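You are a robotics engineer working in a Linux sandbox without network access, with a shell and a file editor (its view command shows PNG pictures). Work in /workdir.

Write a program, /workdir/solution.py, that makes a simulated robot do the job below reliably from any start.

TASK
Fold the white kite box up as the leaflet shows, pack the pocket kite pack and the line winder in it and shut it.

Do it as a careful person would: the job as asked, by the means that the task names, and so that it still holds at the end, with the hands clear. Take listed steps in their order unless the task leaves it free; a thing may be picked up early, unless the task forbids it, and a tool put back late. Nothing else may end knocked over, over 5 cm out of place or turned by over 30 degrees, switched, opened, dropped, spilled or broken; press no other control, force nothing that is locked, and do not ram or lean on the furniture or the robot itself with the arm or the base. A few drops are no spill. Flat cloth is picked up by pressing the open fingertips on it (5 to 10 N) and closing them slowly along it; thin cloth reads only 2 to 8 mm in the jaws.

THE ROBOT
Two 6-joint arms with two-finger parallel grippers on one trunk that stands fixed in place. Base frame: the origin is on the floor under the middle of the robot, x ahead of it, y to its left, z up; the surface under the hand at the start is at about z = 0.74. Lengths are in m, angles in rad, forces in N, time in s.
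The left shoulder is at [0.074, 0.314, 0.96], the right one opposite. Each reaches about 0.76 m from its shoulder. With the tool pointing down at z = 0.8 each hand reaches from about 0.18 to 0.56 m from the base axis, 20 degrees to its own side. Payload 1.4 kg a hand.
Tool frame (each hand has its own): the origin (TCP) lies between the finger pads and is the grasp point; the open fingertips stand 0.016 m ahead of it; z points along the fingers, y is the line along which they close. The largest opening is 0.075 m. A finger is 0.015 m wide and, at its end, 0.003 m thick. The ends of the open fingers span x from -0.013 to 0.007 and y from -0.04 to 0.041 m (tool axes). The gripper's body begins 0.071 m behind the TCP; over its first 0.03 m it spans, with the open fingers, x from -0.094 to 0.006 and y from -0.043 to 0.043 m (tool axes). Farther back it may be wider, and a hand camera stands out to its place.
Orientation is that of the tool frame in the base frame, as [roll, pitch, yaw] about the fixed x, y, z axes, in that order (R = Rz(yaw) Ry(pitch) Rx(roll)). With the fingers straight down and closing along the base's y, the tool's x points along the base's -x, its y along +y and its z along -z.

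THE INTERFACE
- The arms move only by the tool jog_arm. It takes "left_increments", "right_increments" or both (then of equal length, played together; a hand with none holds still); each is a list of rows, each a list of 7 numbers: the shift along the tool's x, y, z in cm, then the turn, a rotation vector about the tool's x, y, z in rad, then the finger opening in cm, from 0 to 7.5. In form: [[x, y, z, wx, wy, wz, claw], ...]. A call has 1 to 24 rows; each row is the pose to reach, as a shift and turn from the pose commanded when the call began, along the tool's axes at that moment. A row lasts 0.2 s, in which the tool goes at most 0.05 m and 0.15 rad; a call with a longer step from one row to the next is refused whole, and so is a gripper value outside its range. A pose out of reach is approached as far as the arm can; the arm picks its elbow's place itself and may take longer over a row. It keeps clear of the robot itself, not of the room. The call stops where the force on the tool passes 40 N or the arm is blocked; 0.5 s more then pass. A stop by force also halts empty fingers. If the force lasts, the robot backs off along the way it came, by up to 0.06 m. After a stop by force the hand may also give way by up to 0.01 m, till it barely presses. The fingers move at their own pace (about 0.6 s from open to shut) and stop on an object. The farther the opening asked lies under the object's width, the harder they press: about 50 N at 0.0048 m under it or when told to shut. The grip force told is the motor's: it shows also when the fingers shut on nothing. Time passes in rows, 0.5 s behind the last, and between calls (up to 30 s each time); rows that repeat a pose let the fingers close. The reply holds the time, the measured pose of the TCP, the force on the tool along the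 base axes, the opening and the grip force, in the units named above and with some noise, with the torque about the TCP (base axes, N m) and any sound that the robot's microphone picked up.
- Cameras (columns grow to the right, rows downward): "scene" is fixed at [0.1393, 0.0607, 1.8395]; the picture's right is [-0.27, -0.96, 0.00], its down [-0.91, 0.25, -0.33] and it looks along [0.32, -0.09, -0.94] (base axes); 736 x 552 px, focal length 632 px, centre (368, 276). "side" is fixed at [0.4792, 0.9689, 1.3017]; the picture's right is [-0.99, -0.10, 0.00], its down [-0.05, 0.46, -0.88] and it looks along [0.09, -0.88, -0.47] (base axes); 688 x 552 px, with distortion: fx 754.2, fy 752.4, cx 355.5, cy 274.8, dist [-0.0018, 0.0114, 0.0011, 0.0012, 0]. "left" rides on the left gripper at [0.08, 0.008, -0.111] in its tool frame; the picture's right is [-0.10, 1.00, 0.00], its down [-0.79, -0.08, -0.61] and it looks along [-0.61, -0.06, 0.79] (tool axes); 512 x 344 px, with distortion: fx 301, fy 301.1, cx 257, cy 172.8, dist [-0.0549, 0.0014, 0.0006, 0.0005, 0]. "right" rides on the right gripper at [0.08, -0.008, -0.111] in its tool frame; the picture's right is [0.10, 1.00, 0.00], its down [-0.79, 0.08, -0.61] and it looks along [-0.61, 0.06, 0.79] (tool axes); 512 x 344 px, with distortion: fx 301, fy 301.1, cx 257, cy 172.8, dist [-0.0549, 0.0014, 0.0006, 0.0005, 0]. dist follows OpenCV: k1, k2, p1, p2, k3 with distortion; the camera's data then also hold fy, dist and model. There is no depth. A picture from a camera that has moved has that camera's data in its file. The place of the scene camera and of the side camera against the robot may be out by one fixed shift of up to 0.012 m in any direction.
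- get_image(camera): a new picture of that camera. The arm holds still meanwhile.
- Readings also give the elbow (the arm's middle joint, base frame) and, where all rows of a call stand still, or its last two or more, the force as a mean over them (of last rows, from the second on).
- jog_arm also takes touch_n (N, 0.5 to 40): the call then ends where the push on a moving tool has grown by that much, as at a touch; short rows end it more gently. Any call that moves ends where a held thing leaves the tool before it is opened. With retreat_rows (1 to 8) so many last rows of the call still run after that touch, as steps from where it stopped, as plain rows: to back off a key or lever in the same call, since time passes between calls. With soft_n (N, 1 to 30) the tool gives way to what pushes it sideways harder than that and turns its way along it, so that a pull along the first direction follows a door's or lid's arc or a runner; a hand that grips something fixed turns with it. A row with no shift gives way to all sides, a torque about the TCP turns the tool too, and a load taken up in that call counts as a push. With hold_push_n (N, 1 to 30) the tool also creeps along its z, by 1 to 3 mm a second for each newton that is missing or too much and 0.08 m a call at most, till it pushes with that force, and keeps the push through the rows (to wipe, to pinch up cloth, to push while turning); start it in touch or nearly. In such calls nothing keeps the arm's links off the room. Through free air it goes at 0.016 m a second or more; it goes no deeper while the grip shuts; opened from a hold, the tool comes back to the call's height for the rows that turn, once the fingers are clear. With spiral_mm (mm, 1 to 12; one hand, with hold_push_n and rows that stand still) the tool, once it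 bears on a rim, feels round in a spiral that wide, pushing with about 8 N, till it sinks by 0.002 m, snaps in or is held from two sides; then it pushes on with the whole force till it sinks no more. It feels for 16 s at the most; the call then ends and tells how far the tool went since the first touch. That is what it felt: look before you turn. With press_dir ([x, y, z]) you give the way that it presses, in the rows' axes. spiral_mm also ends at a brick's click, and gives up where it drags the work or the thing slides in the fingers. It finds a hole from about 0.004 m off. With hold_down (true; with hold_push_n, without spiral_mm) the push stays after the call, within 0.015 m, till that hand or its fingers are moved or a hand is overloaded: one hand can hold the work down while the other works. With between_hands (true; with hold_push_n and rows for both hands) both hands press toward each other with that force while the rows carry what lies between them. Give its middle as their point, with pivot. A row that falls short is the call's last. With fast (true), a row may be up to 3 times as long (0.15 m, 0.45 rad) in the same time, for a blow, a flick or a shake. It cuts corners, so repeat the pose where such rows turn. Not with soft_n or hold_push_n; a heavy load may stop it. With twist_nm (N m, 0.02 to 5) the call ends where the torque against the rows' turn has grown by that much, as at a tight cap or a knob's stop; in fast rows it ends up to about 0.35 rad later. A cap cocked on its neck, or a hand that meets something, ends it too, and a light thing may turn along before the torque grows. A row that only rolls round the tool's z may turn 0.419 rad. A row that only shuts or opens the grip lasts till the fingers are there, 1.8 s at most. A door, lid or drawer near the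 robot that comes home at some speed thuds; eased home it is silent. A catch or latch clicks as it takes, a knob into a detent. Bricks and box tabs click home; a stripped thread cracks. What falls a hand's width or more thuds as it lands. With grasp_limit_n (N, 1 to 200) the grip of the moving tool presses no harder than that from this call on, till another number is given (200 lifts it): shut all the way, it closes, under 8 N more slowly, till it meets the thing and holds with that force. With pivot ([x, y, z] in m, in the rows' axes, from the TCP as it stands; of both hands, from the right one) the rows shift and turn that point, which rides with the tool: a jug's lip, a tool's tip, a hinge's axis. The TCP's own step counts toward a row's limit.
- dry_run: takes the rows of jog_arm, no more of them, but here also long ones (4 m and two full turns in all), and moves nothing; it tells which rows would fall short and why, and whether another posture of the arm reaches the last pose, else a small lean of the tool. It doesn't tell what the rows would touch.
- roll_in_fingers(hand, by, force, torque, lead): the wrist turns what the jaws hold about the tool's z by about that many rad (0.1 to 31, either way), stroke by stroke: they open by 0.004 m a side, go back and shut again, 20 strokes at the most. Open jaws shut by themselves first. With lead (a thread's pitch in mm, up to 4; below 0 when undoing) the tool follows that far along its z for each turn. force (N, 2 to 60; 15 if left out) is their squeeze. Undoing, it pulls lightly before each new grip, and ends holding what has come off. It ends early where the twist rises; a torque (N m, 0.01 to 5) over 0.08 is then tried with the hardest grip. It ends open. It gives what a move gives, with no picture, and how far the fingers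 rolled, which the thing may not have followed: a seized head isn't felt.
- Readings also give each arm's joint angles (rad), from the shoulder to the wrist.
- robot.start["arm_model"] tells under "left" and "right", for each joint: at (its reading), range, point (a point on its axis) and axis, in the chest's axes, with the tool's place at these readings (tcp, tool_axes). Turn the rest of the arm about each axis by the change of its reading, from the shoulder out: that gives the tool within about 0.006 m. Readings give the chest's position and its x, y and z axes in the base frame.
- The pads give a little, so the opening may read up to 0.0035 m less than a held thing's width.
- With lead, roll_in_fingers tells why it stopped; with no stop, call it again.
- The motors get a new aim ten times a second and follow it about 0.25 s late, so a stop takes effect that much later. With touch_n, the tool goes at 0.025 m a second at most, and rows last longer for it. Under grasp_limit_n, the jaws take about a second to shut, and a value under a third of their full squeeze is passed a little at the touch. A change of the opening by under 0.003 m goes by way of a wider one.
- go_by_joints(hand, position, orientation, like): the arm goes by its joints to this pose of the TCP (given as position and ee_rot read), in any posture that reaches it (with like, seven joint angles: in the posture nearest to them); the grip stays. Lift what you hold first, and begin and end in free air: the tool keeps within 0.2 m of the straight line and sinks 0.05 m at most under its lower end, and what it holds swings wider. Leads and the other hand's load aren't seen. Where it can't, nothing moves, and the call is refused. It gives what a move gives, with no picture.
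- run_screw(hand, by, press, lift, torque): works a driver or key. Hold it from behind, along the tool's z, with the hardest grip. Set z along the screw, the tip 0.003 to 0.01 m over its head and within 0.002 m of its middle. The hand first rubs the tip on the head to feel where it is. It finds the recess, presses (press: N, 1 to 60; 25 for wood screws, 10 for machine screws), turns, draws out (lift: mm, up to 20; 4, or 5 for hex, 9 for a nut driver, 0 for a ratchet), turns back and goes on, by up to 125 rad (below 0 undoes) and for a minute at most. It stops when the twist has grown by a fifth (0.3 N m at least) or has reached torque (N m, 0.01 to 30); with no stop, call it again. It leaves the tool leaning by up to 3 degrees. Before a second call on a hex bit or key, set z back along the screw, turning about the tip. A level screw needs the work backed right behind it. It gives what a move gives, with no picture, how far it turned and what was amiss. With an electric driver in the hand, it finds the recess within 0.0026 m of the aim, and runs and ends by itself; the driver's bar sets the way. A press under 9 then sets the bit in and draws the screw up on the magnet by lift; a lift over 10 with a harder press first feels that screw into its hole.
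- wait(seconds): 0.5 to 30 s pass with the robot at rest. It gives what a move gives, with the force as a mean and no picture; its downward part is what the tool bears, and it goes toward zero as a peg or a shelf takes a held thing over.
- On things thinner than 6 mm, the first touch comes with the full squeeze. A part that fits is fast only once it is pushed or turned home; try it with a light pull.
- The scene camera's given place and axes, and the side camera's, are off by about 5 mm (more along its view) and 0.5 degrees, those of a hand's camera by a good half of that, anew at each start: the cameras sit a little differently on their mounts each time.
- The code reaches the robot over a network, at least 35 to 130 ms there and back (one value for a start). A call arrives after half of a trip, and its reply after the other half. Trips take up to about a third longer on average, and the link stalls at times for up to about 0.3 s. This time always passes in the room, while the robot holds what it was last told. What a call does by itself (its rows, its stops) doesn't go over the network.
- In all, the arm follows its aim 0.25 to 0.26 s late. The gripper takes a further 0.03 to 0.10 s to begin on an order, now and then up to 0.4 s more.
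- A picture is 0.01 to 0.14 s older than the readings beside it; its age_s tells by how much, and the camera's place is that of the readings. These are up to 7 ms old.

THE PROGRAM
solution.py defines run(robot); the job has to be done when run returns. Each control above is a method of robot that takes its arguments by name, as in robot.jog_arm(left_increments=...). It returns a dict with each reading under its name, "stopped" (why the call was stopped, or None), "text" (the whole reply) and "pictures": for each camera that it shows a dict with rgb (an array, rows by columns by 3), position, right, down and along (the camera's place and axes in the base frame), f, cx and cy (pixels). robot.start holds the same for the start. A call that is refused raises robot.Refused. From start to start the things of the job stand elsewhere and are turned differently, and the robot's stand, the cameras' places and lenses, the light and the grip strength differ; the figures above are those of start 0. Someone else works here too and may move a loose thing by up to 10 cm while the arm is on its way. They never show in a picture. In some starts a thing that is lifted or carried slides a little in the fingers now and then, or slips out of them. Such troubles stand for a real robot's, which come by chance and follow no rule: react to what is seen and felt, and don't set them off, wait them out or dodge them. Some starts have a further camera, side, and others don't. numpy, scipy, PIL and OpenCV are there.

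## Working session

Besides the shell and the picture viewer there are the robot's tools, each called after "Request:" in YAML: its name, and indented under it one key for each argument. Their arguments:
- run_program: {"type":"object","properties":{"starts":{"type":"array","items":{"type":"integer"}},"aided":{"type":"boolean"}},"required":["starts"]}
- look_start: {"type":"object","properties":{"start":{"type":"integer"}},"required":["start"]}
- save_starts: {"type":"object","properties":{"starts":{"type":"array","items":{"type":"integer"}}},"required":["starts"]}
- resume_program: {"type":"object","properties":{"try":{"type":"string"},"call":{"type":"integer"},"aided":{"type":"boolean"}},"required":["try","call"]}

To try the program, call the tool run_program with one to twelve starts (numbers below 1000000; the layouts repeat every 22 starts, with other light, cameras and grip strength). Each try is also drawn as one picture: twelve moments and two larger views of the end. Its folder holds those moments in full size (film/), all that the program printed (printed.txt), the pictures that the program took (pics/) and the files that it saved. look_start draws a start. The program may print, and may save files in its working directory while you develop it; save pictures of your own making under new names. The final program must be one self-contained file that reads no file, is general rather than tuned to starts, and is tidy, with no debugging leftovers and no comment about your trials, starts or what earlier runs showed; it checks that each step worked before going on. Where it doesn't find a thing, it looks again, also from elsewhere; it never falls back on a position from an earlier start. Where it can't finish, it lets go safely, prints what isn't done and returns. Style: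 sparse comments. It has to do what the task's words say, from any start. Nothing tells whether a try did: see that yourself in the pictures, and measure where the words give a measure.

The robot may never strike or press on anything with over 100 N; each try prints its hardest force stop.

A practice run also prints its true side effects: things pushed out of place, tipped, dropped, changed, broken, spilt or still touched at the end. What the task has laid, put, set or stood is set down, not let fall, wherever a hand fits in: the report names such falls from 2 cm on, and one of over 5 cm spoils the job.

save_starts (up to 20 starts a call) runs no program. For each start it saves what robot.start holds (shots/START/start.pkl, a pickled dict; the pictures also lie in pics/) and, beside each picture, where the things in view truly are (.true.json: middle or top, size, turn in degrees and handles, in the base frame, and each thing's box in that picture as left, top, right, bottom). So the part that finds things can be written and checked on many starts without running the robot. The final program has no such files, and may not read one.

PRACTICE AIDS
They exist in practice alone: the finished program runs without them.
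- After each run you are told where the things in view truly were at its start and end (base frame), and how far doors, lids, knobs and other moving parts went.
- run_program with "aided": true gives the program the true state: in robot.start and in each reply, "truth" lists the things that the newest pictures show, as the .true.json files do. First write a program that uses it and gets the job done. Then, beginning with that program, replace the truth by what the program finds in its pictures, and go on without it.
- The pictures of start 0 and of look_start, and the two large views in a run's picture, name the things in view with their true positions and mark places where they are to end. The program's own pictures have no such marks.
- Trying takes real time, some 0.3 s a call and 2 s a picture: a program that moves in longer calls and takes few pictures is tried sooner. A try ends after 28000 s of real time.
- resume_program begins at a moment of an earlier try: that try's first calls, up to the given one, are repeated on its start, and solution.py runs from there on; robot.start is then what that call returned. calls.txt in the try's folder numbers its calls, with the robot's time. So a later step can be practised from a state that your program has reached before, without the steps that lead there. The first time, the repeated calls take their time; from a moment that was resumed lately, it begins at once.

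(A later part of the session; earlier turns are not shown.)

```bash
cd /workdir && cat dev/h_fold.py
```

```text
def ray(angle):
    return vec(0, cosd(angle), sind(angle))


def placed(C, point, R, opening=None, force=(0, 0, 0), finger=0.0):
    """Step in frame C that puts a fingertip, `finger` along the tool's y, on the point."""
    lever = R @ vec(0, finger, 0)
    force = C[:3, :3] @ vec(*force)
    return Step(C @ pose(R, vec(*point) - lever), opening, force, np.cross(C[:3, :3] @ lever / 1000, force))


def tilted(elevation, flip, lean=0.0):
    """Hand that points at a crease from this elevation, its jaws across the crease; lean is toward +x."""
    return frame(-(ray(elevation) * cosd(lean) + EX * sind(lean)), flip * EX)


class Folder(Watcher):
    """The strokes that raise and fold panels."""

    def ease(self, arm, steps):
        """Least distance of a stroke from the joints' limits and from the robot's own body."""
        margin = min(arm.margin(step.T) for step in steps)
        if margin < 0:
            return margin
        balls = np.vstack([arm_balls(arm, step.T, 0)[12:] for step in steps])
        return min(margin, (room_clearance(balls) + 3) / 60)

    def pick(self, make, *choices, enough=0.3):
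        """The first choice that is easy to reach, else the easiest; make gives its arm and steps."""
        ease, _, choice = max((min(self.ease(*make(*c)), enough), -i, c) for i, c in enumerate(product(*choices)))
        if ease < 0:
            raise Trouble("a stroke is out of reach")
        return choice

    def best_flip(self, arm, make):
        return self.pick(lambda flip: (arm, make(flip)), (1, -1))[0]

    def scoop(self, arm, C, length, top=48.0, flips=(1, -1), lean=0.0, inset=9.0, press=16.0):
        """Raises a flat panel: one fingertip presses behind the crease while the other takes the panel's edge,
        rocks it up a little and comes back for a deeper hold."""
        wide = min(75.0, length + inset + 7)

        def step(flip, angle, span, opening, back, height=0.0, inner=press, outer=0.0):
            R = tilted(90 + angle, flip, lean)
            made = placed(C, (0, -back, HALF + height + 7.5 * abs(R[2, 0])), R, opening, (0, 0, -inner), flip * span / 2)
            made.wrench += placed(C, (0, 0, 0), R, 0, (0, 0, -outer), -flip * span / 2).wrench
            return made

        flip, = self.pick(lambda flip: (arm, [step(flip, a, 60, 0, inset) for a in (0, top)]), flips)
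        self.travel(arm, step(flip, -2.5, wide, wide, inset, 40).T, wide)
        self.move({arm: [step(flip, -2.5, wide, wide, inset, 9, 0)]})
        self.move({arm: [step(flip, -3, wide, wide, inset, 0, 0), step(flip, -3, wide, wide, inset, outer=3)]}, 28)
        for angle, back in ((22, inset), (top, 6), (top, 5)):
            if back < inset:
                self.move({arm: [step(flip, -3, wide, wide, back, outer=2)]})
            self.move({arm: [step(flip, -3, length + back - 1, 0, back, outer=2)]}, 25, rest=5, grasp_limit_n=14)
            span = arm.width
            held = span > length - 14
            if held:
                self.move({arm: [step(flip, a, span - a / 12, 0, back - a / 16) for a in np.linspace(0, angle, 4)[1:]]})
                held = arm.width > min(span, length) - 10
            if held and angle == top:
                self.note(self.robot.wait(seconds=3))
            self.move({arm: [step(flip, angle, wide, wide, 5, inner=0.6 * press)]}, 60)
            if held and angle == top:
                break
        self.move({arm: [step(flip, top, wide, wide, 5, 15, 0), step(flip, top, wide, wide, 0, 65, 0)]})
        return held

    def pinch_fold(self, arm, C, start, end, lean=0.0, radius=34.0):
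        """Pinches a raised panel and turns it about its crease."""
        def step(flip, angle, opening, radius=radius, push=0.0):
            return placed(C, radius * ray(angle), tilted(angle, flip, lean), opening, -push * ray(angle))

        first, free = max(start, 42), 0.68 * (end - 17)
        flip = self.best_flip(arm, lambda flip: [step(flip, a, 0) for a in np.linspace(first, end, 5)])
        self.travel(arm, step(flip, first, 55, radius + 50).T, 55)
        self.move({arm: [step(flip, first, 55)]}, 70)
        self.move({arm: [step(flip, first, 0)]}, rest=5, grasp_limit_n=35)
        if arm.width > 0.5:
            self.move({arm: [step(flip, a, 0, push=2) for a in np.linspace(first, end, 12)]}, 80)
            self.note(self.robot.wait(seconds=5))
            self.move({arm: [step(flip, a, 0) for a in np.linspace(end, free, 6)]}, 80)
        else:
            free = first
        self.move({arm: [step(flip, free, 40)]}, rest=2)
        self.move({arm: [step(flip, free, 40, radius + 55)]})

    def hold(self, arm, T, press=14.0):
        self.travel(arm, raised(T, 45), 0)
        self.move({arm: [Step(raised(T, 9))]}, 70)
        if not self.move({arm: [Step(T), Step(T, 0, -press * EZ)]}, 26):
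            self.move({arm: [Step(arm.aim.T, 0, -0.8 * press * EZ)]}, 26)

    def unhold(self, arm, height=70.0):
        T = arm.aim.T
        self.move({arm: [Step(T), Step(raised(T, height))]})

    def rocked(self, tip):
        """The box with its base tipped up about the back crease."""
        hinge = self.box.crease("back")
        return Box(about(hinge[:3, 3], hinge[:3, 0], -tip) @ self.box.T, {**self.box.angles, "back": tip})

    def tip_up(self, arm, end=54.0, free=22.0):
        """Breaks the back wall's crease: one hand keeps that wall flat while the other tips the base up by the front wall."""
        mate, wall = self.other(arm), self.box.angle("front")

        def step(tip, opening=0, radius=34.0):
            angle = wall - max(tip - free, 0) / 6
            return placed(self.rocked(tip).crease("front", 45), radius * ray(angle), tilted(angle, -1, -30), opening)

        self.hold(mate, placed(self.box.crease("back", -30), (0, 13, HALF + 2), tilted(43, 1)).T, 15)
        self.travel(arm, step(0, radius=88).T, 45)
        self.move({arm: [step(0, 45)]}, 70)
        self.move({arm: [step(0)]}, rest=5, grasp_limit_n=35)
        self.move({arm: [step(tip) for tip in np.linspace(0, end, 7)[1:]]}, 60)
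        self.note(self.robot.wait(seconds=3))
        self.move({arm: [step(tip) for tip in np.linspace(end, free, 4)[1:]]}, 60)
        self.let_go(arm, 45, 70)
        T = mate.aim.T
        self.move({mate: [Step(T), Step(backed(raised(T, 25), 50))]})

    def level_base(self, arm):
        """Presses the base onto the table; it rocks up while the lid lies low."""
        def hand(tip, lean, rise=0.0):
            point = apply(self.rocked(tip).T, (30, -10, 3 + rise))
            return pose(self.box.T[:3, :3] @ frame((0, sind(lean), -cosd(lean)), EX), point)

        flat, low = self.box, self.box.angle("back") < 38
        lean, tip = (-16, 24) if low else (10, 0)
        way = [hand(tip, lean, 62), hand(tip, lean, 8), hand(tip / 2, lean / 2, 7), hand(0, 4, 7), hand(0, 4), hand(0, 22)]
        self.box = self.rocked(tip) if low else flat
        self.travel(arm, way[0], 0)
        self.box = flat
        self.move({arm: [Step(T) for T in way[1:4]]}, 80)
        self.move({arm: [Step(way[4]), Step(way[4], 0, -8 * EZ), Step(way[5], 0, -14 * EZ)]}, 28)

    def push_back_wall(self, arm, along=35.0, end=149.0):
        """One hand gets under the lid and pushes the back wall over. The other holds the base down at first;
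        when the lid needs its room it stands in front of the box instead and keeps it from sliding."""
        C, mate = self.box.crease("back"), self.other(arm)

        def step(flip, radius, angle, push=0.0):
            point = radius * ray(angle) + 4 * ray(angle - 90) + along * np.interp(radius, (60, 190), (1, -0.3)) * EX
            R = tilted(np.interp(angle, (25, 80, 120, 150), (40, 38, 72, 80)), flip)
            return placed(C, point, R, 0, push * (ray(angle + 90) - 0.2 * ray(angle)))

        def stop(gap=0.0, push=0.0):
            return placed(self.box.crease("front", along), (0, 3 + gap, 9), tilted(30, -1, -15), 0, -push * EY)

        under = ((225, 8), (190, 7), (190, 25, 0.5), (175, 45, 1), (150, 62, 1), (130, 72, 1.2), (90, 76, 1.5))
        rising = under + tuple((52, a, 3) for a in (78, 92, 105, 118)) + ((52, 100, 2), (52, 80, 1), (52, 56))
        over = ((70, 0.5), (85, 1.5), (100, 2.5), (115, 3.3), (128, 3.8), (140, 4.5), (end, 7.5))
        flip = self.best_flip(arm, lambda flip: [step(flip, *row) for row in rising + ((52, end),)])
        self.travel(arm, step(flip, *under[0]).T, 0)
        self.move({arm: [step(flip, *row) for row in rising]}, 70)
        self.probe("risen")
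        self.box = self.box.bent({"back": 66})
        self.unhold(mate)
        self.travel(mate, raised(stop(22).T, 15), 0)
        self.move({mate: [stop(12), stop(1)]}, 50)
        self.move({arm: [step(flip, 52, *row) for row in over],
                   mate: [stop(0, push * max(0, sind(a) + 0.3 * cosd(a))) for a, push in over]}, 45, rest=3)
        self.probe("pushed")
        self.note(self.robot.wait(seconds=4))
        self.move({arm: [step(flip, 52, a) for a in np.linspace(end, 70, 6)] + [step(flip, 130, 55)],
                   mate: [stop(2)] * 6 + [Step(backed(stop(10).T, 50))]}, 60)

    def slide(self, goal):
        """Takes the box by its raised front wall and slides it."""
        start, angle = self.box.T, self.box.angle("front")
        grip = inverse(start) @ self.box.crease("front")

        def step(T, along, flip, lean, opening=0, radius=33.0):
            return placed(T @ grip, along * EX + radius * ray(angle), tilted(angle, flip, lean), opening)

        def way(share, arm, *hold):
            stages = [blend(start, goal, s) for s in np.linspace(0, share, 7)]
            return arm, [step(start, *hold, 45, 80)] + [step(T, *hold) for T in stages] + [step(stages[-1], *hold, 30, 80)]

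        share, arm, *hold = self.pick(way, (1, 0.7, 0.45), self.arms.values(), (35, -35), (1, -1), (0, 20, -20), enough=0.15)
        above, *steps, away = way(share, arm, *hold)[1]
        self.park(self.other(arm))
        self.travel(arm, above.T, 45)
        self.move({arm: [Step(steps[0].T, 45)]}, 70)
        self.move({arm: steps[:1]}, rest=5, grasp_limit_n=35)
        self.move({arm: steps}, 70, rest=2)
        self.box = Box(blend(start, goal, share), self.box.angles)
        self.move({arm: [Step(steps[-1].T, 30)]}, rest=3)
        self.move({arm: [away]})

    def fold_ear(self, arm, wall, side, end=152.0):
        """Pushes an ear round with the shut fingers, low down, so that the wall stays as it is."""
        toward, roll, swing = (1, (-18, -12, 2), (-6, 2, 18)) if wall == "front" else (-1, (-60, -60, -60), (3, -8, -38))
        hinge = vec(90 * side, -(56.5 + 15 * cosd(self.box.angle(wall))) * toward, 16)

        def step(angle, radius=36.0, gap=0.0, push=0.0):
            along, ahead = (vec(side * cosd(a), toward * sind(a), 0) for a in (angle, angle + 90))
            R = leaning(90 - side * (90 - np.interp(angle, (0, 60, 150), swing)), 50) @ turn(EZ, np.interp(angle, (0, 60, 150), roll) * side)
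            gap += HALF + np.abs(ahead @ R) @ vec(7.5, 3, 0)
            return placed(self.box.T, hinge + radius * along - gap * ahead, R, 0, push * ahead)

        first = self.box.angle((wall + " ear", side))
        self.travel(arm, raised(backed(step(first, 42, 17).T, 35), 15), 0)
        self.move({arm: [step(first, 42, 15)] + [step(a, push=1) for a in np.linspace(first + 10, end, 10)]}, 60)
        self.probe("ear")
        self.note(self.robot.wait(seconds=4))
        self.move({arm: [step(a) for a in np.linspace(end, 75, 6)] + [Step(backed(step(70).T, 60))]}, 80)

    def hold_base(self, arm, side):
        """Presses the base down near the side wall on this side."""
        self.hold(arm, placed(self.box.crease(("outer", side), -8), (0, -56, HALF + 3), tilted(74, side, 24 * side)).T)

    def stand_wall(self, arm, wall, side, end=92.0):
        """Pinches an ear that is folded in and draws its wall upright by it."""
        C, first = self.box.crease(wall), self.box.angle(wall)
        along, lean, up, inward = (90 * side, 38, 31, 32) if wall == "back" else (-90 * side, -24, 18, 40)

        def step(angle, opening=0):
            point = along * EX + up * ray(angle) + inward * ray(angle + 90)
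            out = ray(angle + lean)
            return placed(C, point, frame(-out, ray(angle + lean + (90 if wall == "back" else -90))), opening)

        self.travel(arm, backed(step(first).T, 65), 28)
        self.move({arm: [step(first, 28)]}, 70)
        self.move({arm: [step(first)]}, rest=5, grasp_limit_n=35)
        self.move({arm: [step(a) for a in np.linspace(first, end, 4)[1:]]}, 30, rest=2)

    def let_go(self, arm, opening=28, distance=70):
        T = arm.aim.T
        self.move({arm: [Step(T, opening)]}, rest=3)
        self.move({arm: [Step(backed(T, distance))]})

    def roll_side(self, arm, side, prop):
        """Brings a side wall up; one finger rolls its inner wall over the ears while the other backs it."""
        C = self.box.crease(("outer", side), -6)

        def step(point, elevation, opening=0.0, lean=29.0, force=(0, 0, 0), finger=side):
            return placed(C, point, tilted(elevation, side, lean * side), opening, force, finger * opening / 2)

        def face(outer, top, inner, radius):
            slope = outer + top + inner
            return 59 * ray(outer) + 6.8 * ray(outer + top) + radius * ray(slope) + 3 * ray(slope - 90), ray(slope + 90)

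        def push(shape, force, *hand):
            point, normal = face(*shape)
            return step(point, *hand, force=force * normal)

        def span(shape, backing):
            point, gap = face(*shape)[0], vec(0, *backing) - face(*shape)[0]
            return step(point, heading(gap[1:]) + 90, np.linalg.norm(gap))

        def behind(outer, radius, elevation, lean, force=0.0):
            return step(radius * ray(outer) + 3 * ray(outer - 90), elevation, 62, lean, force * ray(outer + 90), -side)

        sprung = self.box.angle(("outer", side)) > 35
        if sprung:
            self.travel(arm, backed(behind(22, 62, 36, 12).T, 45), 62)
            self.move({arm: [behind(22, 62, 36, 12), behind(36, 44, 36, 12), behind(60, 42, 40, 20, 1), behind(88, 42, 46, 29, 2)]}, 50)
        else:
            self.travel(arm, step((0, 150, 22), 40, 0, 0).T, 0)
            self.move({arm: [step((0, y, z), 40, 0, 0) for y, z in ((138, 8), (132, 3.5), (126, 2), (111, 2))]}, 36)
            self.move({arm: [push((10, 5, 20, 42), 1, 40, 0, 0), push((25, 8, 22, 34), 1, 42, 0, 5)]}, 60)
            self.move({arm: [Step(arm.aim.T, 64)]}, rest=4)
            self.move({arm: [push((48, 12, 24, 26), 1.5, 44, 64, 12), push((68, 18, 24, 18), 2, 46, 64, 20),
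                             push((86, 30, 24, 13), 2.5, 50, 64), push((90, 58, 22, 13), 3, 53, 64)]}, 50)
        if prop:
            self.unhold(self.other(arm))
            self.stand_wall(self.other(arm), "back", -side, 87.5)
        if sprung:
            self.move({arm: [span((90, 85, 45, 30), (3, 28))]}, 30)
        else:
            self.move({arm: [push((90, top, 22, 12), 4, 55, 60) for top in (75, 90, 105)]}, 20, rest=3)
            self.move({arm: [push((90, 98, 35, 24), 2.5, 56, 52)]}, 30)
        self.move({arm: [span((90, 96, 50, 34), (4, 22)), span((90, 94, 62, 39), (2, 20))]}, 30)
        self.probe("rolled")
        return self.latch(arm, *(step((0, -3.4, z), 90).T for z in (22, 11)))

    def latch(self, arm, high, low):
        """Squeezes the rolled wall a little further each time till its tabs click into their slots."""
        goal = self.clicks + 2

        def squeeze(gap):
            if self.clicks < goal:
                self.move({arm: [Step(high, arm.width + 3.2)]}, 40)
                self.move({arm: [Step(high, gap)]}, rest=4, grasp_limit_n=45)

        for first, enough in ((11.5, 14.5), (0, 10), (0, 9)):
            for _ in range(4):
                if arm.width > enough:
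                    squeeze(first)
            for gap in (11, 10.3, 9.7, 9.1, 8.5, 7.8):
                squeeze(gap)
                if self.clicks < goal:
                    self.move({arm: [Step(high, None, -4 * EZ), Step(low)]}, 25, rest=2)
        self.probe(f"gap w {arm.width:.1f} clicks {self.clicks - goal + 2}")
        self.move({arm: [Step(arm.aim.T, 30)]}, rest=3)
        self.move({arm: [Step(raised(arm.aim.T, 80))]})
        return self.clicks >= goal - 1

    def drag_plan(self, goal):
        """Two points of the blank on which the hands can slide it as far toward the goal as possible."""
        spots = [(u, v) for u in (-190, -125, 125, 190) for v in (-30, 30)]
        spots += [(u, v) for u in (-60, 60) for v in (-88, 0, 88, 145, 200)] + [(0, 250)]
        now = self.box.T
        whole = abs(wrap(heading(goal[:3, 0]) - heading(now[:3, 0])))
        for share in min(1, 48 / max(whole, 1)) * vec(1, 0.7, 0.45, 0.25):
            stages = [blend(now, goal, s) for s in np.linspace(0, share, 5)]
            for T in stages[1:]:
                T[0, 3] -= max(0, Box(T).corners()[:, 0].max() - BACK_OF_ROOM + 12)
            choices = {}
            for arm in self.arms.values():
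                choices[arm] = []
                for spot in spots:
                    track = [self.pointing(arm, apply(T, (*spot, 3))) for T in stages]
                    if min(T[0, 3] for T in track) > 325 and min(arm.margin(T) for T in track[::2]) > 0.2:
                        choices[arm].append((track, spot))
            best = None
            for a, p in choices[self.arms["left"]]:
                for b, q in choices[self.arms["right"]]:
                    apart = min(A[1, 3] - B[1, 3] for A, B in zip(a, b))
                    score = min(np.hypot(p[0] - q[0], p[1] - q[1]), 300) + 0.3 * apart
                    if apart > 140 and (best is None or score > best[0]):
                        best = (score, dict(zip(self.arms.values(), (a, b))))
            if best:
                return best[1]
        raise Trouble("the hands find no hold to slide the blank")

    def pointing(self, arm, point):
        """Hand over a point of the table, leaning back toward its shoulder where the point is far."""
        out = vec(point[0] - arm.kin.points[0][0], point[1] - arm.kin.points[0][1], 0)
        lean = np.interp(np.linalg.norm(out), (420, 640), (0, 40))
        return pose(frame(unit(out) * sind(lean) - EZ * cosd(lean), -EX), point)

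    def drag(self, tracks, press=7.0):
        """Slides what lies under the fingertips along their tracks."""
        if any(ball_gap(arm_balls(arm, raised(track[0], 40), 0), arm_balls(self.other(arm), self.other(arm).aim.T, 0)) < 60
               for arm, track in tracks.items()):
            self.park()
        for arm, track in tracks.items():
            self.travel(arm, raised(track[0], 40), 0)
        self.move({arm: [Step(raised(track[0], 8))] for arm, track in tracks.items()})
        self.move({arm: [Step(track[0]), Step(track[0], 0, -press * EZ)] for arm, track in tracks.items()}, 28)
        self.move({arm: [Step(B, 0, press * (0.5 * unit(B[:3, 3] - A[:3, 3] + 0.01 * EX) - EZ)) for A, B in zip(track, track[1:])]
                   for arm, track in tracks.items()}, 55)
        self.move({arm: [Step(track[-1], 0, -0.5 * press * EZ), Step(raised(track[-1], 50))] for arm, track in tracks.items()})
```

```bash
cd /workdir && cat dev/i_pack.py dev/j_job.py
```

```text
class Packer(Folder):
    """Packs the things, folds the lid's flaps and shuts the box."""

    def __init__(self, robot):
        super().__init__(robot)
        self.carried, self.held, self.pushed = None, {}, {}

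    def grip(self, arm, T, opening, distance, force):
        self.travel(arm, backed(T, distance), opening)
        self.move({arm: [Step(T, opening)]}, 70)
        self.move({arm: [Step(T, 0)]}, rest=5, grasp_limit_n=force)

    def nearer(self, T):
        return self.arms["left" if T[1, 3] > 0 else "right"]

    def handy(self, place, clear):
        """Whether a thing there is in easy reach and, if asked, out of the way of the folding."""
        reach = np.hypot(place[0] - 60, abs(place[1]) - 300)
        return reach < 480 and place[0] > 320 and abs(place[1]) > clear

    def set_aside(self, name, clear):
        """Slides a thing to a free and handy part of the table."""
        for _ in range(3):
            view = self.find(name)
            T = self.things[name]
            if self.handy(T[:3, 3], clear):
                return
            (wood,), grid = view.from_above([np.maximum(-view.card, 0) * (1 - view.red)], vec(450, 0, TABLE), (250, 720), 10)
            wood[np.linalg.norm(grid - T[:3, 3], axis=2) < 85] = 1
            room = cv2.distanceTransform((wood > 0.6).astype(np.uint8), cv2.DIST_L2, 3) * 10
            spots = [p for p, r in zip(grid.reshape(-1, 3), room.ravel())
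                     if r > 65 and p[1] * T[1, 3] > 0 and p[0] > 350 and self.handy(p + 30 * EX, clear + 25)]
            if not spots:
                return
            top = T[:3, 3]
            goal = min(spots, key=lambda p: np.linalg.norm(p - top))
            arm, corner = self.nearer(T), vec(min(top[0], goal[0] + 60), goal[1], top[2])
            del self.things[name]
            points = np.vstack([np.linspace(top, corner, 5), np.linspace(corner, vec(*goal[:2], top[2]), 3)[1:]])
            self.drag({arm: [self.pointing(arm, p) for p in points]}, 6)
            self.clear_view()

    def take(self, arm, name):
        """Picks a thing up across its width; tells whether it is in the hand."""
        _, width, height = SIZES[name]

        def hand(T, flip):
            return pose(frame(-EZ, flip * T[:3, 0]), (*T[:2, 3], TABLE + height - 12))

        T = self.things[name]
        flip = self.best_flip(arm, lambda flip: [Step(hand(T, flip))])
        self.travel(arm, hand(T, flip) @ pose(None, (30, 0, -100)), 74)
        score, T = self.pin(self.shoot(arm.hand), name, T, 24)
        if score < 0.45:
            return False
        grasp = hand(T, flip)
        self.move({arm: [Step(raised(grasp, 45)), Step(raised(grasp, 18))]})
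        self.move({arm: [Step(grasp)]}, 40)
        self.move({arm: [Step(grasp, 0)]}, rest=6, grasp_limit_n=40)
        if not width - 12 < arm.width < width + 4:
            self.let_go(arm, 74)
            return False
        del self.things[name]
        self.carried, self.held = inverse(arm.pose) @ T, {arm: grasp}
        self.move({arm: [Step(raised(grasp, 20)), Step(raised(grasp, 95))]})
        return True

    def put(self, arm, name, v, lean):
        """Sets the held thing down in the box, at v from its middle."""
        _, width, height = SIZES[name]

        def hand(v, rise, lean):
            rise += height - 9 + width / 2 * abs(sind(lean))
            return placed(self.box.T, (0, v, rise), tilted(90 + lean, -arm.side)).T

        way = [hand(v / 4, 85, max(lean, 8)), hand(v / 2, 42, (lean + max(lean, 4)) / 2), hand(v, 20, lean), hand(v, 0, lean)]
        self.travel(arm, way[0], speed=120)
        self.held = {}
        if arm.width < width - 14:
            return
        view = self.shoot(arm.hand)
        view.T = hand(0, 0, 0) @ inverse(arm.pose) @ view.T
        score, T = self.pin(view, name, hand(0, 0, 0) @ self.carried, 30, True)
        slid = apply(inverse(hand(0, 0, 0)), T[:3, 3])[0] if score > 0.35 else 0
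        self.probe(f"slid {slid:.0f} score {score:.2f}")
        way = [T @ pose(None, (-slid, 0, 0)) for T in way]
        self.move({arm: [Step(T) for T in way[:3]]}, 60)
        self.move({arm: [Step(way[3]), Step(way[3], None, -2 * EZ)]}, 25)
        self.move({arm: [Step(way[3], arm.width + 9)]}, rest=4)
        self.move({arm: [Step(T) for T in way[2::-1]]}, 70)

    def in_box(self, name):
        """Where the last look shows the thing in the box, in the box's frame; None if it does not."""
        middle = apply(self.box.T, (0, 0, 3 + SIZES[name][2]))
        score, T = max((find_thing(view, name, middle, (45, 45), 3, range(0, 360, 6), True) for view in self.views), key=lambda found: found[0])
        self.probe(f"slid in box {name[-4:]} {score:.2f} {apply(inverse(self.box.T), T[:3, 3]).round()} {wrap(heading(T[:3, 0]) - heading(self.box.T[:3, 0])):.0f}")
        return inverse(self.box.T) @ T if score > 0.4 else None

    def on_tuck(self, arm, lean, lid, fold, torque=0.0, pull=0.0):
        side, C = -arm.side, self.box.bent({"lid": lid}).crease("tuck", -34 * arm.side)
        step = placed(C, 25 * ray(fold), tilted(fold, side, lean * side), 0, -pull * EZ)
        step.wrench[3:] += C[:3, 0] * (torque + 0.025 * pull * cosd(fold))
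        return step

    def hold_tuck(self, arm, leans=(52, 60), later=()):
        """Pinches the tuck flap with a lean of the hand that also suits the later angles of lid and flap."""
        def steps(lean):
            now = self.on_tuck(arm, lean, self.box.angle("lid"), self.box.angle("tuck"))
            return arm, [now, Step(backed(now.T, 48))] + [self.on_tuck(arm, lean, *row) for row in later]

        lean, = self.pick(steps, leans, enough=0.15)
        self.grip(arm, steps(lean)[1][0].T, 40, 48, 55)
        return lean

    def fold_tuck(self, arm, end=134.0):
        """Turns the pinched tuck flap over; the lid leans back so that the hand can follow."""
        first, free = self.box.angle("lid"), 0.68 * (end - 17)
        over = np.array([(first, self.box.angle("tuck"), 0, 0), (first, 20, 0.3, 2.5), (0, 50, 0.25, 2.5),
                         (-25, 92, 0.18, 4), (-52, end, 0.2, 3.5)])
        back = np.array([over[-1], (-35, free, 0, 0), (11, free - 10, 0, -2.5), (-2, free - 5, 0, 0)])
        lean = self.hold_tuck(arm, (42, 36, 48, 54), back)
        self.hold_rim(self.other(arm))
        for way, pause in ((over, 4), (back, 0.5)):
            for a, b in zip(way, way[1:]):
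                self.move({arm: [self.on_tuck(arm, lean, *row) for row in np.linspace(a, b, 6)[1:]]}, 60, rest=2)
            self.probe("fold")
            self.note(self.robot.wait(seconds=pause))
        self.let_go(arm, 34, 55)
        self.unhold(self.other(arm))

    def push_round(self, arm, name, along, radius, end, hand, need, held=None):
        """Pushes a panel round its crease with the shut fingers, a little at a time, as hard as it takes.
        hand and need give the hand's turn and the force at an angle; the other hand may have pinched the lid at held."""
        mate, angle, extra, C = self.other(arm), self.box.angle(name), 0.0, self.box.crease(name, along)

        def crease():
            return C if held is None else mate.pose @ inverse(held) @ C

        def thickness(angle):
            return HALF + np.abs(ray(angle + 90) @ hand(angle)) @ vec(7.5, 3, 0)

        def step(angle, gap=0.0, push=0.0):
            point = radius * ray(angle) - (gap + thickness(angle)) * ray(angle + 90)
            return placed(crease(), point, hand(angle), 0, push * ray(angle + 86))

        def play(steps, speed):
            paths = {arm: steps}
            if held is not None:
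                back = [-0.9 * s.wrench[:3] for s in steps]
                paths[mate] = [Step(held, 0, f, np.cross(s.T[:3, 3] - held[:3, 3], f) / 1300) for s, f in zip(steps, back)]
            self.move(paths, speed, rest=1)

        near = step(angle, 15).T
        self.travel(arm, max(raised(near, 30), backed(near, 40), key=arm.margin), 0)
        play([step(angle, 10)], 70)
        for _ in range(12):
            goal = min(angle + min(22, 1400 / radius), end)
            play([step(a, 0, need(a) + extra) for a in ((angle + goal) / 2, goal)], 50)
            tip = apply(inverse(crease()), arm.pose[:3, 3])[1:]
            angle = goal + wrap(heading(tip) - goal) + np.degrees(thickness(goal) / np.linalg.norm(tip))
            extra = np.clip(extra + np.clip(0.003 * radius * (goal - angle), -2, 1.0), -1, 3)
            self.probe(f"goal {goal:.0f} got {angle:.0f} r {np.linalg.norm(tip):.0f} extra {extra:.1f}")
            if angle > end - 3:
                break
        self.note(self.robot.wait(seconds=3))
        free = 0.68 * (angle - 17) - min(14, 500 / radius)
        play([step(a) for a in np.linspace(angle, free, 6)] + [Step(backed(step(free, 4).T, 55))], 80)
        self.pushed[name] = max(angle, self.pushed.get(name, 0))

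    def fold_wing(self, arm, end=151.0):
        side = -arm.side
        self.push_round(arm, ("wing", side), 166, 35, end, lambda a: tilted(np.interp(a, (0, 60, 150), (-7, 15, 50)), side, -30 * side),
                        lambda a: np.interp(a, (0, 35, 70, 150), (2, 4.5, 3, 3.8)), self.other(arm).aim.T)

    def lower_lid(self, arm, end=74.0):
        side = -arm.side
        self.push_round(arm, "lid", 36 * side, 92, end,
                        lambda a: tilted(np.interp(a, (0, 68), (-13, 8)), side, np.interp(a, (0, 50), (64, 25)) * side),
                        lambda a: np.interp(a, (-20, 15, 70), (1.5, 3, 2)))

    def hold_rim(self, arm):
        side = -arm.side
        self.hold(arm, placed(self.box.T, (90.5 * side, -22, 65), leaning(90 - 90 * side, 58)).T, 13)

    def shut(self, arm, fold=128.0, reach=29.0, lean=33.0):
        """The jaws squeeze lid and tuck flap together over their crease and lower them till the flap is behind
        the front wall; one finger then presses the lid home."""
        side, C = -arm.side, self.box.crease("lid")

        def step(angle, elevation, opening, gap=0.0, press=0.0):
            R, ahead = tilted(elevation, side, np.interp(angle, (48, 76), (lean, 18)) * side), ray(angle + 90)
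            gap += HALF + abs(ahead @ R[:, 0]) * 6
            return placed(C, (109.6 - reach) * ray(angle) - gap * ahead, R, opening, press * ahead, -side * opening / 2)

        def astride(angle, fold, press=0.0):
            return angle, angle - 90 + fold / 2, 2 * reach * cosd(fold / 2), 0, press

        def run(*rows, speed=40, **options):
            steps = [step(*row) for a, b in zip(rows, rows[1:]) for row in np.linspace(a, b, 6)[1:]]
            self.move({arm: steps}, speed, rest=2, **options)

        first, free = self.box.angle("lid"), self.box.angle("tuck")
        above = (first, max(astride(first, free)[1], -8), 64, 8, 0)
        self.travel(arm, raised(step(*above).T, 32), 64)
        self.move({arm: [step(*above)]}, 70)
        run(above, astride(first + 5, free), astride(first + 7, 95), astride(first + 7, fold), grasp_limit_n=40)
        self.probe("tuck")
        run(astride(first + 7, fold), astride(56, fold, 1))
        self.probe("over")
        run(astride(56, fold, 1), astride(76, fold, 1.5))
        self.probe("in")
        run(astride(76, fold, 1.5), (78, 8, 48, 0, 2), (88, 0, 64, 0, 2.5), speed=30)
        self.probe("down")
        self.move({arm: [step(91, 0, 64, press=8)]}, 25)
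        self.probe("pressed")
        self.note(self.robot.wait(seconds=6))
        self.move({arm: [step(90, 0, 64), Step(raised(step(90, 0, 64).T, 70))]}, 40)


ACROSS = pose(turn(EZ, 160), (425, 85, TABLE))
SQUARE = pose(turn(EZ, -90), (400, 0, TABLE))
CLOSER = pose(turn(EZ, -92), (398, 0, TABLE))


class Job(Packer):
    """The leaflet's steps, each repeated till a look shows it done."""

    def __init__(self, robot):
        super().__init__(robot)
        self.left, self.right = self.arms.values()
        self.broken = False

    def attempts(self, done, what, count=4):
        for attempt in range(count):
            if done():
                return
            yield attempt
        if not done():
            raise Trouble(what)

    def expect(self, name, angle, low, high, busy=()):
        self.box = self.box.bent({name: angle})
        self.look({name: (low, high)}, busy)

    def near(self, goal, distance, angle):
        off = inverse(goal) @ self.box.T
        return np.linalg.norm(off[:2, 3]) < distance and abs(heading(off[:3, 0])) < angle

    def get_ready(self):
        self.clear_view()
        self.find_box()
        if not self.sightings:
            self.calibrate(5)
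        for name in SIZES:
            self.set_aside(name, 335)
        for _ in self.attempts(lambda: self.near(ACROSS, 14, 5), "the blank does not slide into place", 12):
            self.drag(self.drag_plan(ACROSS))
            self.find_box()
        self.clear_view()
        self.calibrate(9)

    def raise_front(self):
        for _ in self.attempts(lambda: self.box.angle("front") > 14, "the front wall does not rise"):
            self.scoop(self.left, self.box.crease("front", 45), 58.8)
            self.expect("front", 22, 0, 60)
        for attempt in self.attempts(lambda: self.box.angle("front") > 84, "the front wall does not stand", 3):
            self.pinch_fold(self.left, self.box.crease("front", 30), self.box.angle("front"), 159 + 3 * attempt, -20)
            self.box = self.box.bent({"front": 89, ("front ear", 1): -14, ("front ear", -1): -14})
            self.look({"front": (10, 110)})

    def raise_back(self):
        for _ in self.attempts(lambda: self.box.angle("back") > 78, "the back wall does not stand", 5):
            if not 5 < self.box.angle("back") < 40:
                self.bring_to(ACROSS, 25, 8)
            if not self.broken:
                self.tip_up(self.left)
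                self.box = self.box.bent({"back": 22})
            self.level_base(self.left)
            self.look({"back": (0, 85)}, [self.left])
            self.broken = self.box.angle("back") > 13
            if self.broken:
                self.push_back_wall(self.right)
                self.box = self.box.bent({"back": 85, ("back ear", 1): -11, ("back ear", -1): -11})
                self.look({"back": (0, 100), ("back ear", 1): (-28, 5), ("back ear", -1): (-28, 5)})
            else:
                self.unhold(self.left)

    def bring_to(self, goal, distance=10, angle=4):
        for _ in self.attempts(lambda: self.near(goal, distance, angle), "the box does not slide into place", 6):
            self.slide(goal)
            self.look()

    def hand_at(self, side):
        return self.right if side > 0 else self.left

    def hold_floor(self, arm):
        self.hold(arm, self.box.T @ pose(turn(EX, 10) @ leaning(90 + arm.side * 90, 70, -1), (-arm.side * 42, -8, 3)))

    def open_sides(self):
        return [side for side in (1, -1) if side not in self.latched]

    def fold_ears(self, least=79):
        for side in self.open_sides():
            arm, walls = self.hand_at(side), ("front", "back")

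            def out():
                return [wall for wall in walls if self.box.angle((wall + " ear", side)) < least]

            for attempt in self.attempts(lambda: not out(), "an ear does not stay in"):
                self.bring_to(SQUARE, 16, 6)
                self.hold_floor(self.other(arm))
                for wall in out():
                    self.fold_ear(arm, wall, side, 152 + 4 * attempt)
                    self.box = self.box.bent({(wall + " ear", side): 88})
                self.unhold(self.other(arm))
                self.look({**{wall: (60, 95) for wall in walls}, **{(wall + " ear", side): (-20, 108) for wall in walls}})

    def stand_walls(self):
        def low():
            return [wall for wall, least in (("back", 77), ("front", 84.5)) if self.box.angle(wall) < least]

        for attempt in self.attempts(lambda: not low(), "the long walls do not stand upright"):
            side = (-1, 1)[attempt % 2]
            arm = self.hand_at(side)
            self.bring_to(SQUARE, 16, 6)
            self.hold_floor(self.other(arm))
            for wall in low():
                self.stand_wall(arm, wall, side, 93)
                self.let_go(arm)
                self.box = self.box.bent({wall: 88 if wall == "front" else 81})
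            self.unhold(self.other(arm))
            self.look({"front": (62, 96), "back": (62, 96), ("front ear", side): (50, 100), ("back ear", side): (50, 100)})
            self.fold_ears(70)

    def fold_side(self, side):
        arm, mate = self.hand_at(side), self.hand_at(-side)
        outer, top, inner = ((part, side) for part in ("outer", "top", "inner"))
        for _ in self.attempts(lambda: side in self.latched, "a side wall does not click home"):
            self.bring_to(SQUARE, 16, 6)
            if self.box.angle(outer) < 35:
                self.fold_ears(70)
                if not self.latched:
                    self.stand_walls()
                for _ in self.attempts(lambda: self.box.angle(inner) > 9, "an inner wall does not rise"):
                    self.scoop(arm, self.box.crease(inner, -15), 56.4, 33, (side,), 22 * side)
                    self.expect(inner, 15, 0, 45)
            self.hold_base(mate, -side)
            prop = self.box.angle("back") < 85.5 and not self.latched
            clicked = self.roll_side(arm, side, prop)
            self.let_go(mate) if prop else self.unhold(mate)
            if clicked:
                self.latched.add(side)
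                self.box = self.box.bent({outer: 89.5, top: 82, inner: 97.5, "back": 87, ("front ear", side): 90, ("back ear", side): 90})
                self.look()
            else:
                self.box = self.box.bent({outer: 53, top: 55, inner: 60})
                self.look({outer: (0, 96), top: (0, 100), inner: (0, 115), "front": (62, 96), "back": (62, 96)})

    def pack(self, name, v, lean):
        for _ in self.attempts(lambda: self.in_box(name) is not None, f"the {name} is not in the box"):
            self.bring_to(SQUARE, 16, 6)
            self.set_aside(name, 0)
            arm = self.nearer(self.things[name])
            if self.take(arm, name):
                self.put(arm, name, v, lean)
            self.look()

    def fold_flaps(self):
        for arm in (self.right, self.left):
            name = ("wing", -arm.side)
            for attempt in self.attempts(lambda: self.pushed.get(name, 0) > 149 and self.box.angle(name) > 68,
                                         "a wing of the lid does not stay folded", 3):
                self.bring_to(SQUARE, 12, 4)
                self.hold_tuck(self.other(arm))
                self.fold_wing(arm, 156 + 4 * attempt)
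                self.let_go(self.other(arm), 34, 45)
                self.expect(name, 91, 0, 115)
        for _ in self.attempts(lambda: self.box.angle("tuck") > 55, "the tuck flap does not stay folded", 3):
            self.bring_to(CLOSER, 13, 4.5)
            self.fold_tuck(self.right)
            self.box = self.box.bent({"tuck": 68, "lid": 0})
            self.look({"lid": (-25, 20), "tuck": (0, 100)})

    def close(self):
        for _ in self.attempts(lambda: self.box.angle("lid") > 28, "the lid does not come down", 3):
            self.bring_to(CLOSER, 14, 5)
            self.hold_rim(self.left)
            self.lower_lid(self.right)
            self.unhold(self.left)
            self.expect("lid", 36, -10, 60)
        for _ in self.attempts(lambda: self.box.angle("lid") + self.box.angle("back") > 174, "the lid does not stay shut", 3):
            self.hold_rim(self.left)
            self.shut(self.right)
            self.unhold(self.left)
            self.box = self.box.bent({"tuck": 87})
            self.expect("lid", 91, 30, 96)

    def let_all_go(self):
        for arm in self.arms.values():
            if arm in self.held:
                self.travel(arm, raised(self.held[arm], 60), speed=120)
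                self.move({arm: [Step(self.held.pop(arm))]}, 28)
                self.let_go(arm, 74)
            elif self.clearance(arm, [arm.aim.T], arm.width) < 12:
                self.let_go(arm, min(arm.width + 14, 75), 60)
        self.park()

    def carry_out(self, step, tries=3):
        """Does a step; after trouble it frees the hands, looks and begins the step anew. Returns what went wrong."""
        trouble = None
        for _ in range(tries):
            try:
                if trouble and self.views:
                    self.look()
                return step()
            except (Trouble, self.robot.Refused) as error:
                trouble = error
                self.probe(error)
            with suppress(Trouble, self.robot.Refused):
                self.let_all_go()
        return trouble

    def steps(self):
        return [("find and place the blank", self.get_ready),
                ("raise the front wall", self.raise_front),
                ("raise the back wall", self.raise_back),
                ("turn the box", lambda: self.bring_to(SQUARE)),
                ("fold the ears in", self.fold_ears),
                ("stand the long walls up", self.stand_walls),
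                ("fold the right side wall", lambda: self.fold_side(1)),
                ("fold the left side wall", lambda: self.fold_side(-1)),
                ("pack the kite pack", lambda: self.pack(PACK, 28, 16)),
                ("pack the line winder", lambda: self.pack(WINDER, -24, -6)),
                ("fold the lid's flaps", self.fold_flaps),
                ("shut the lid", self.close)]
```

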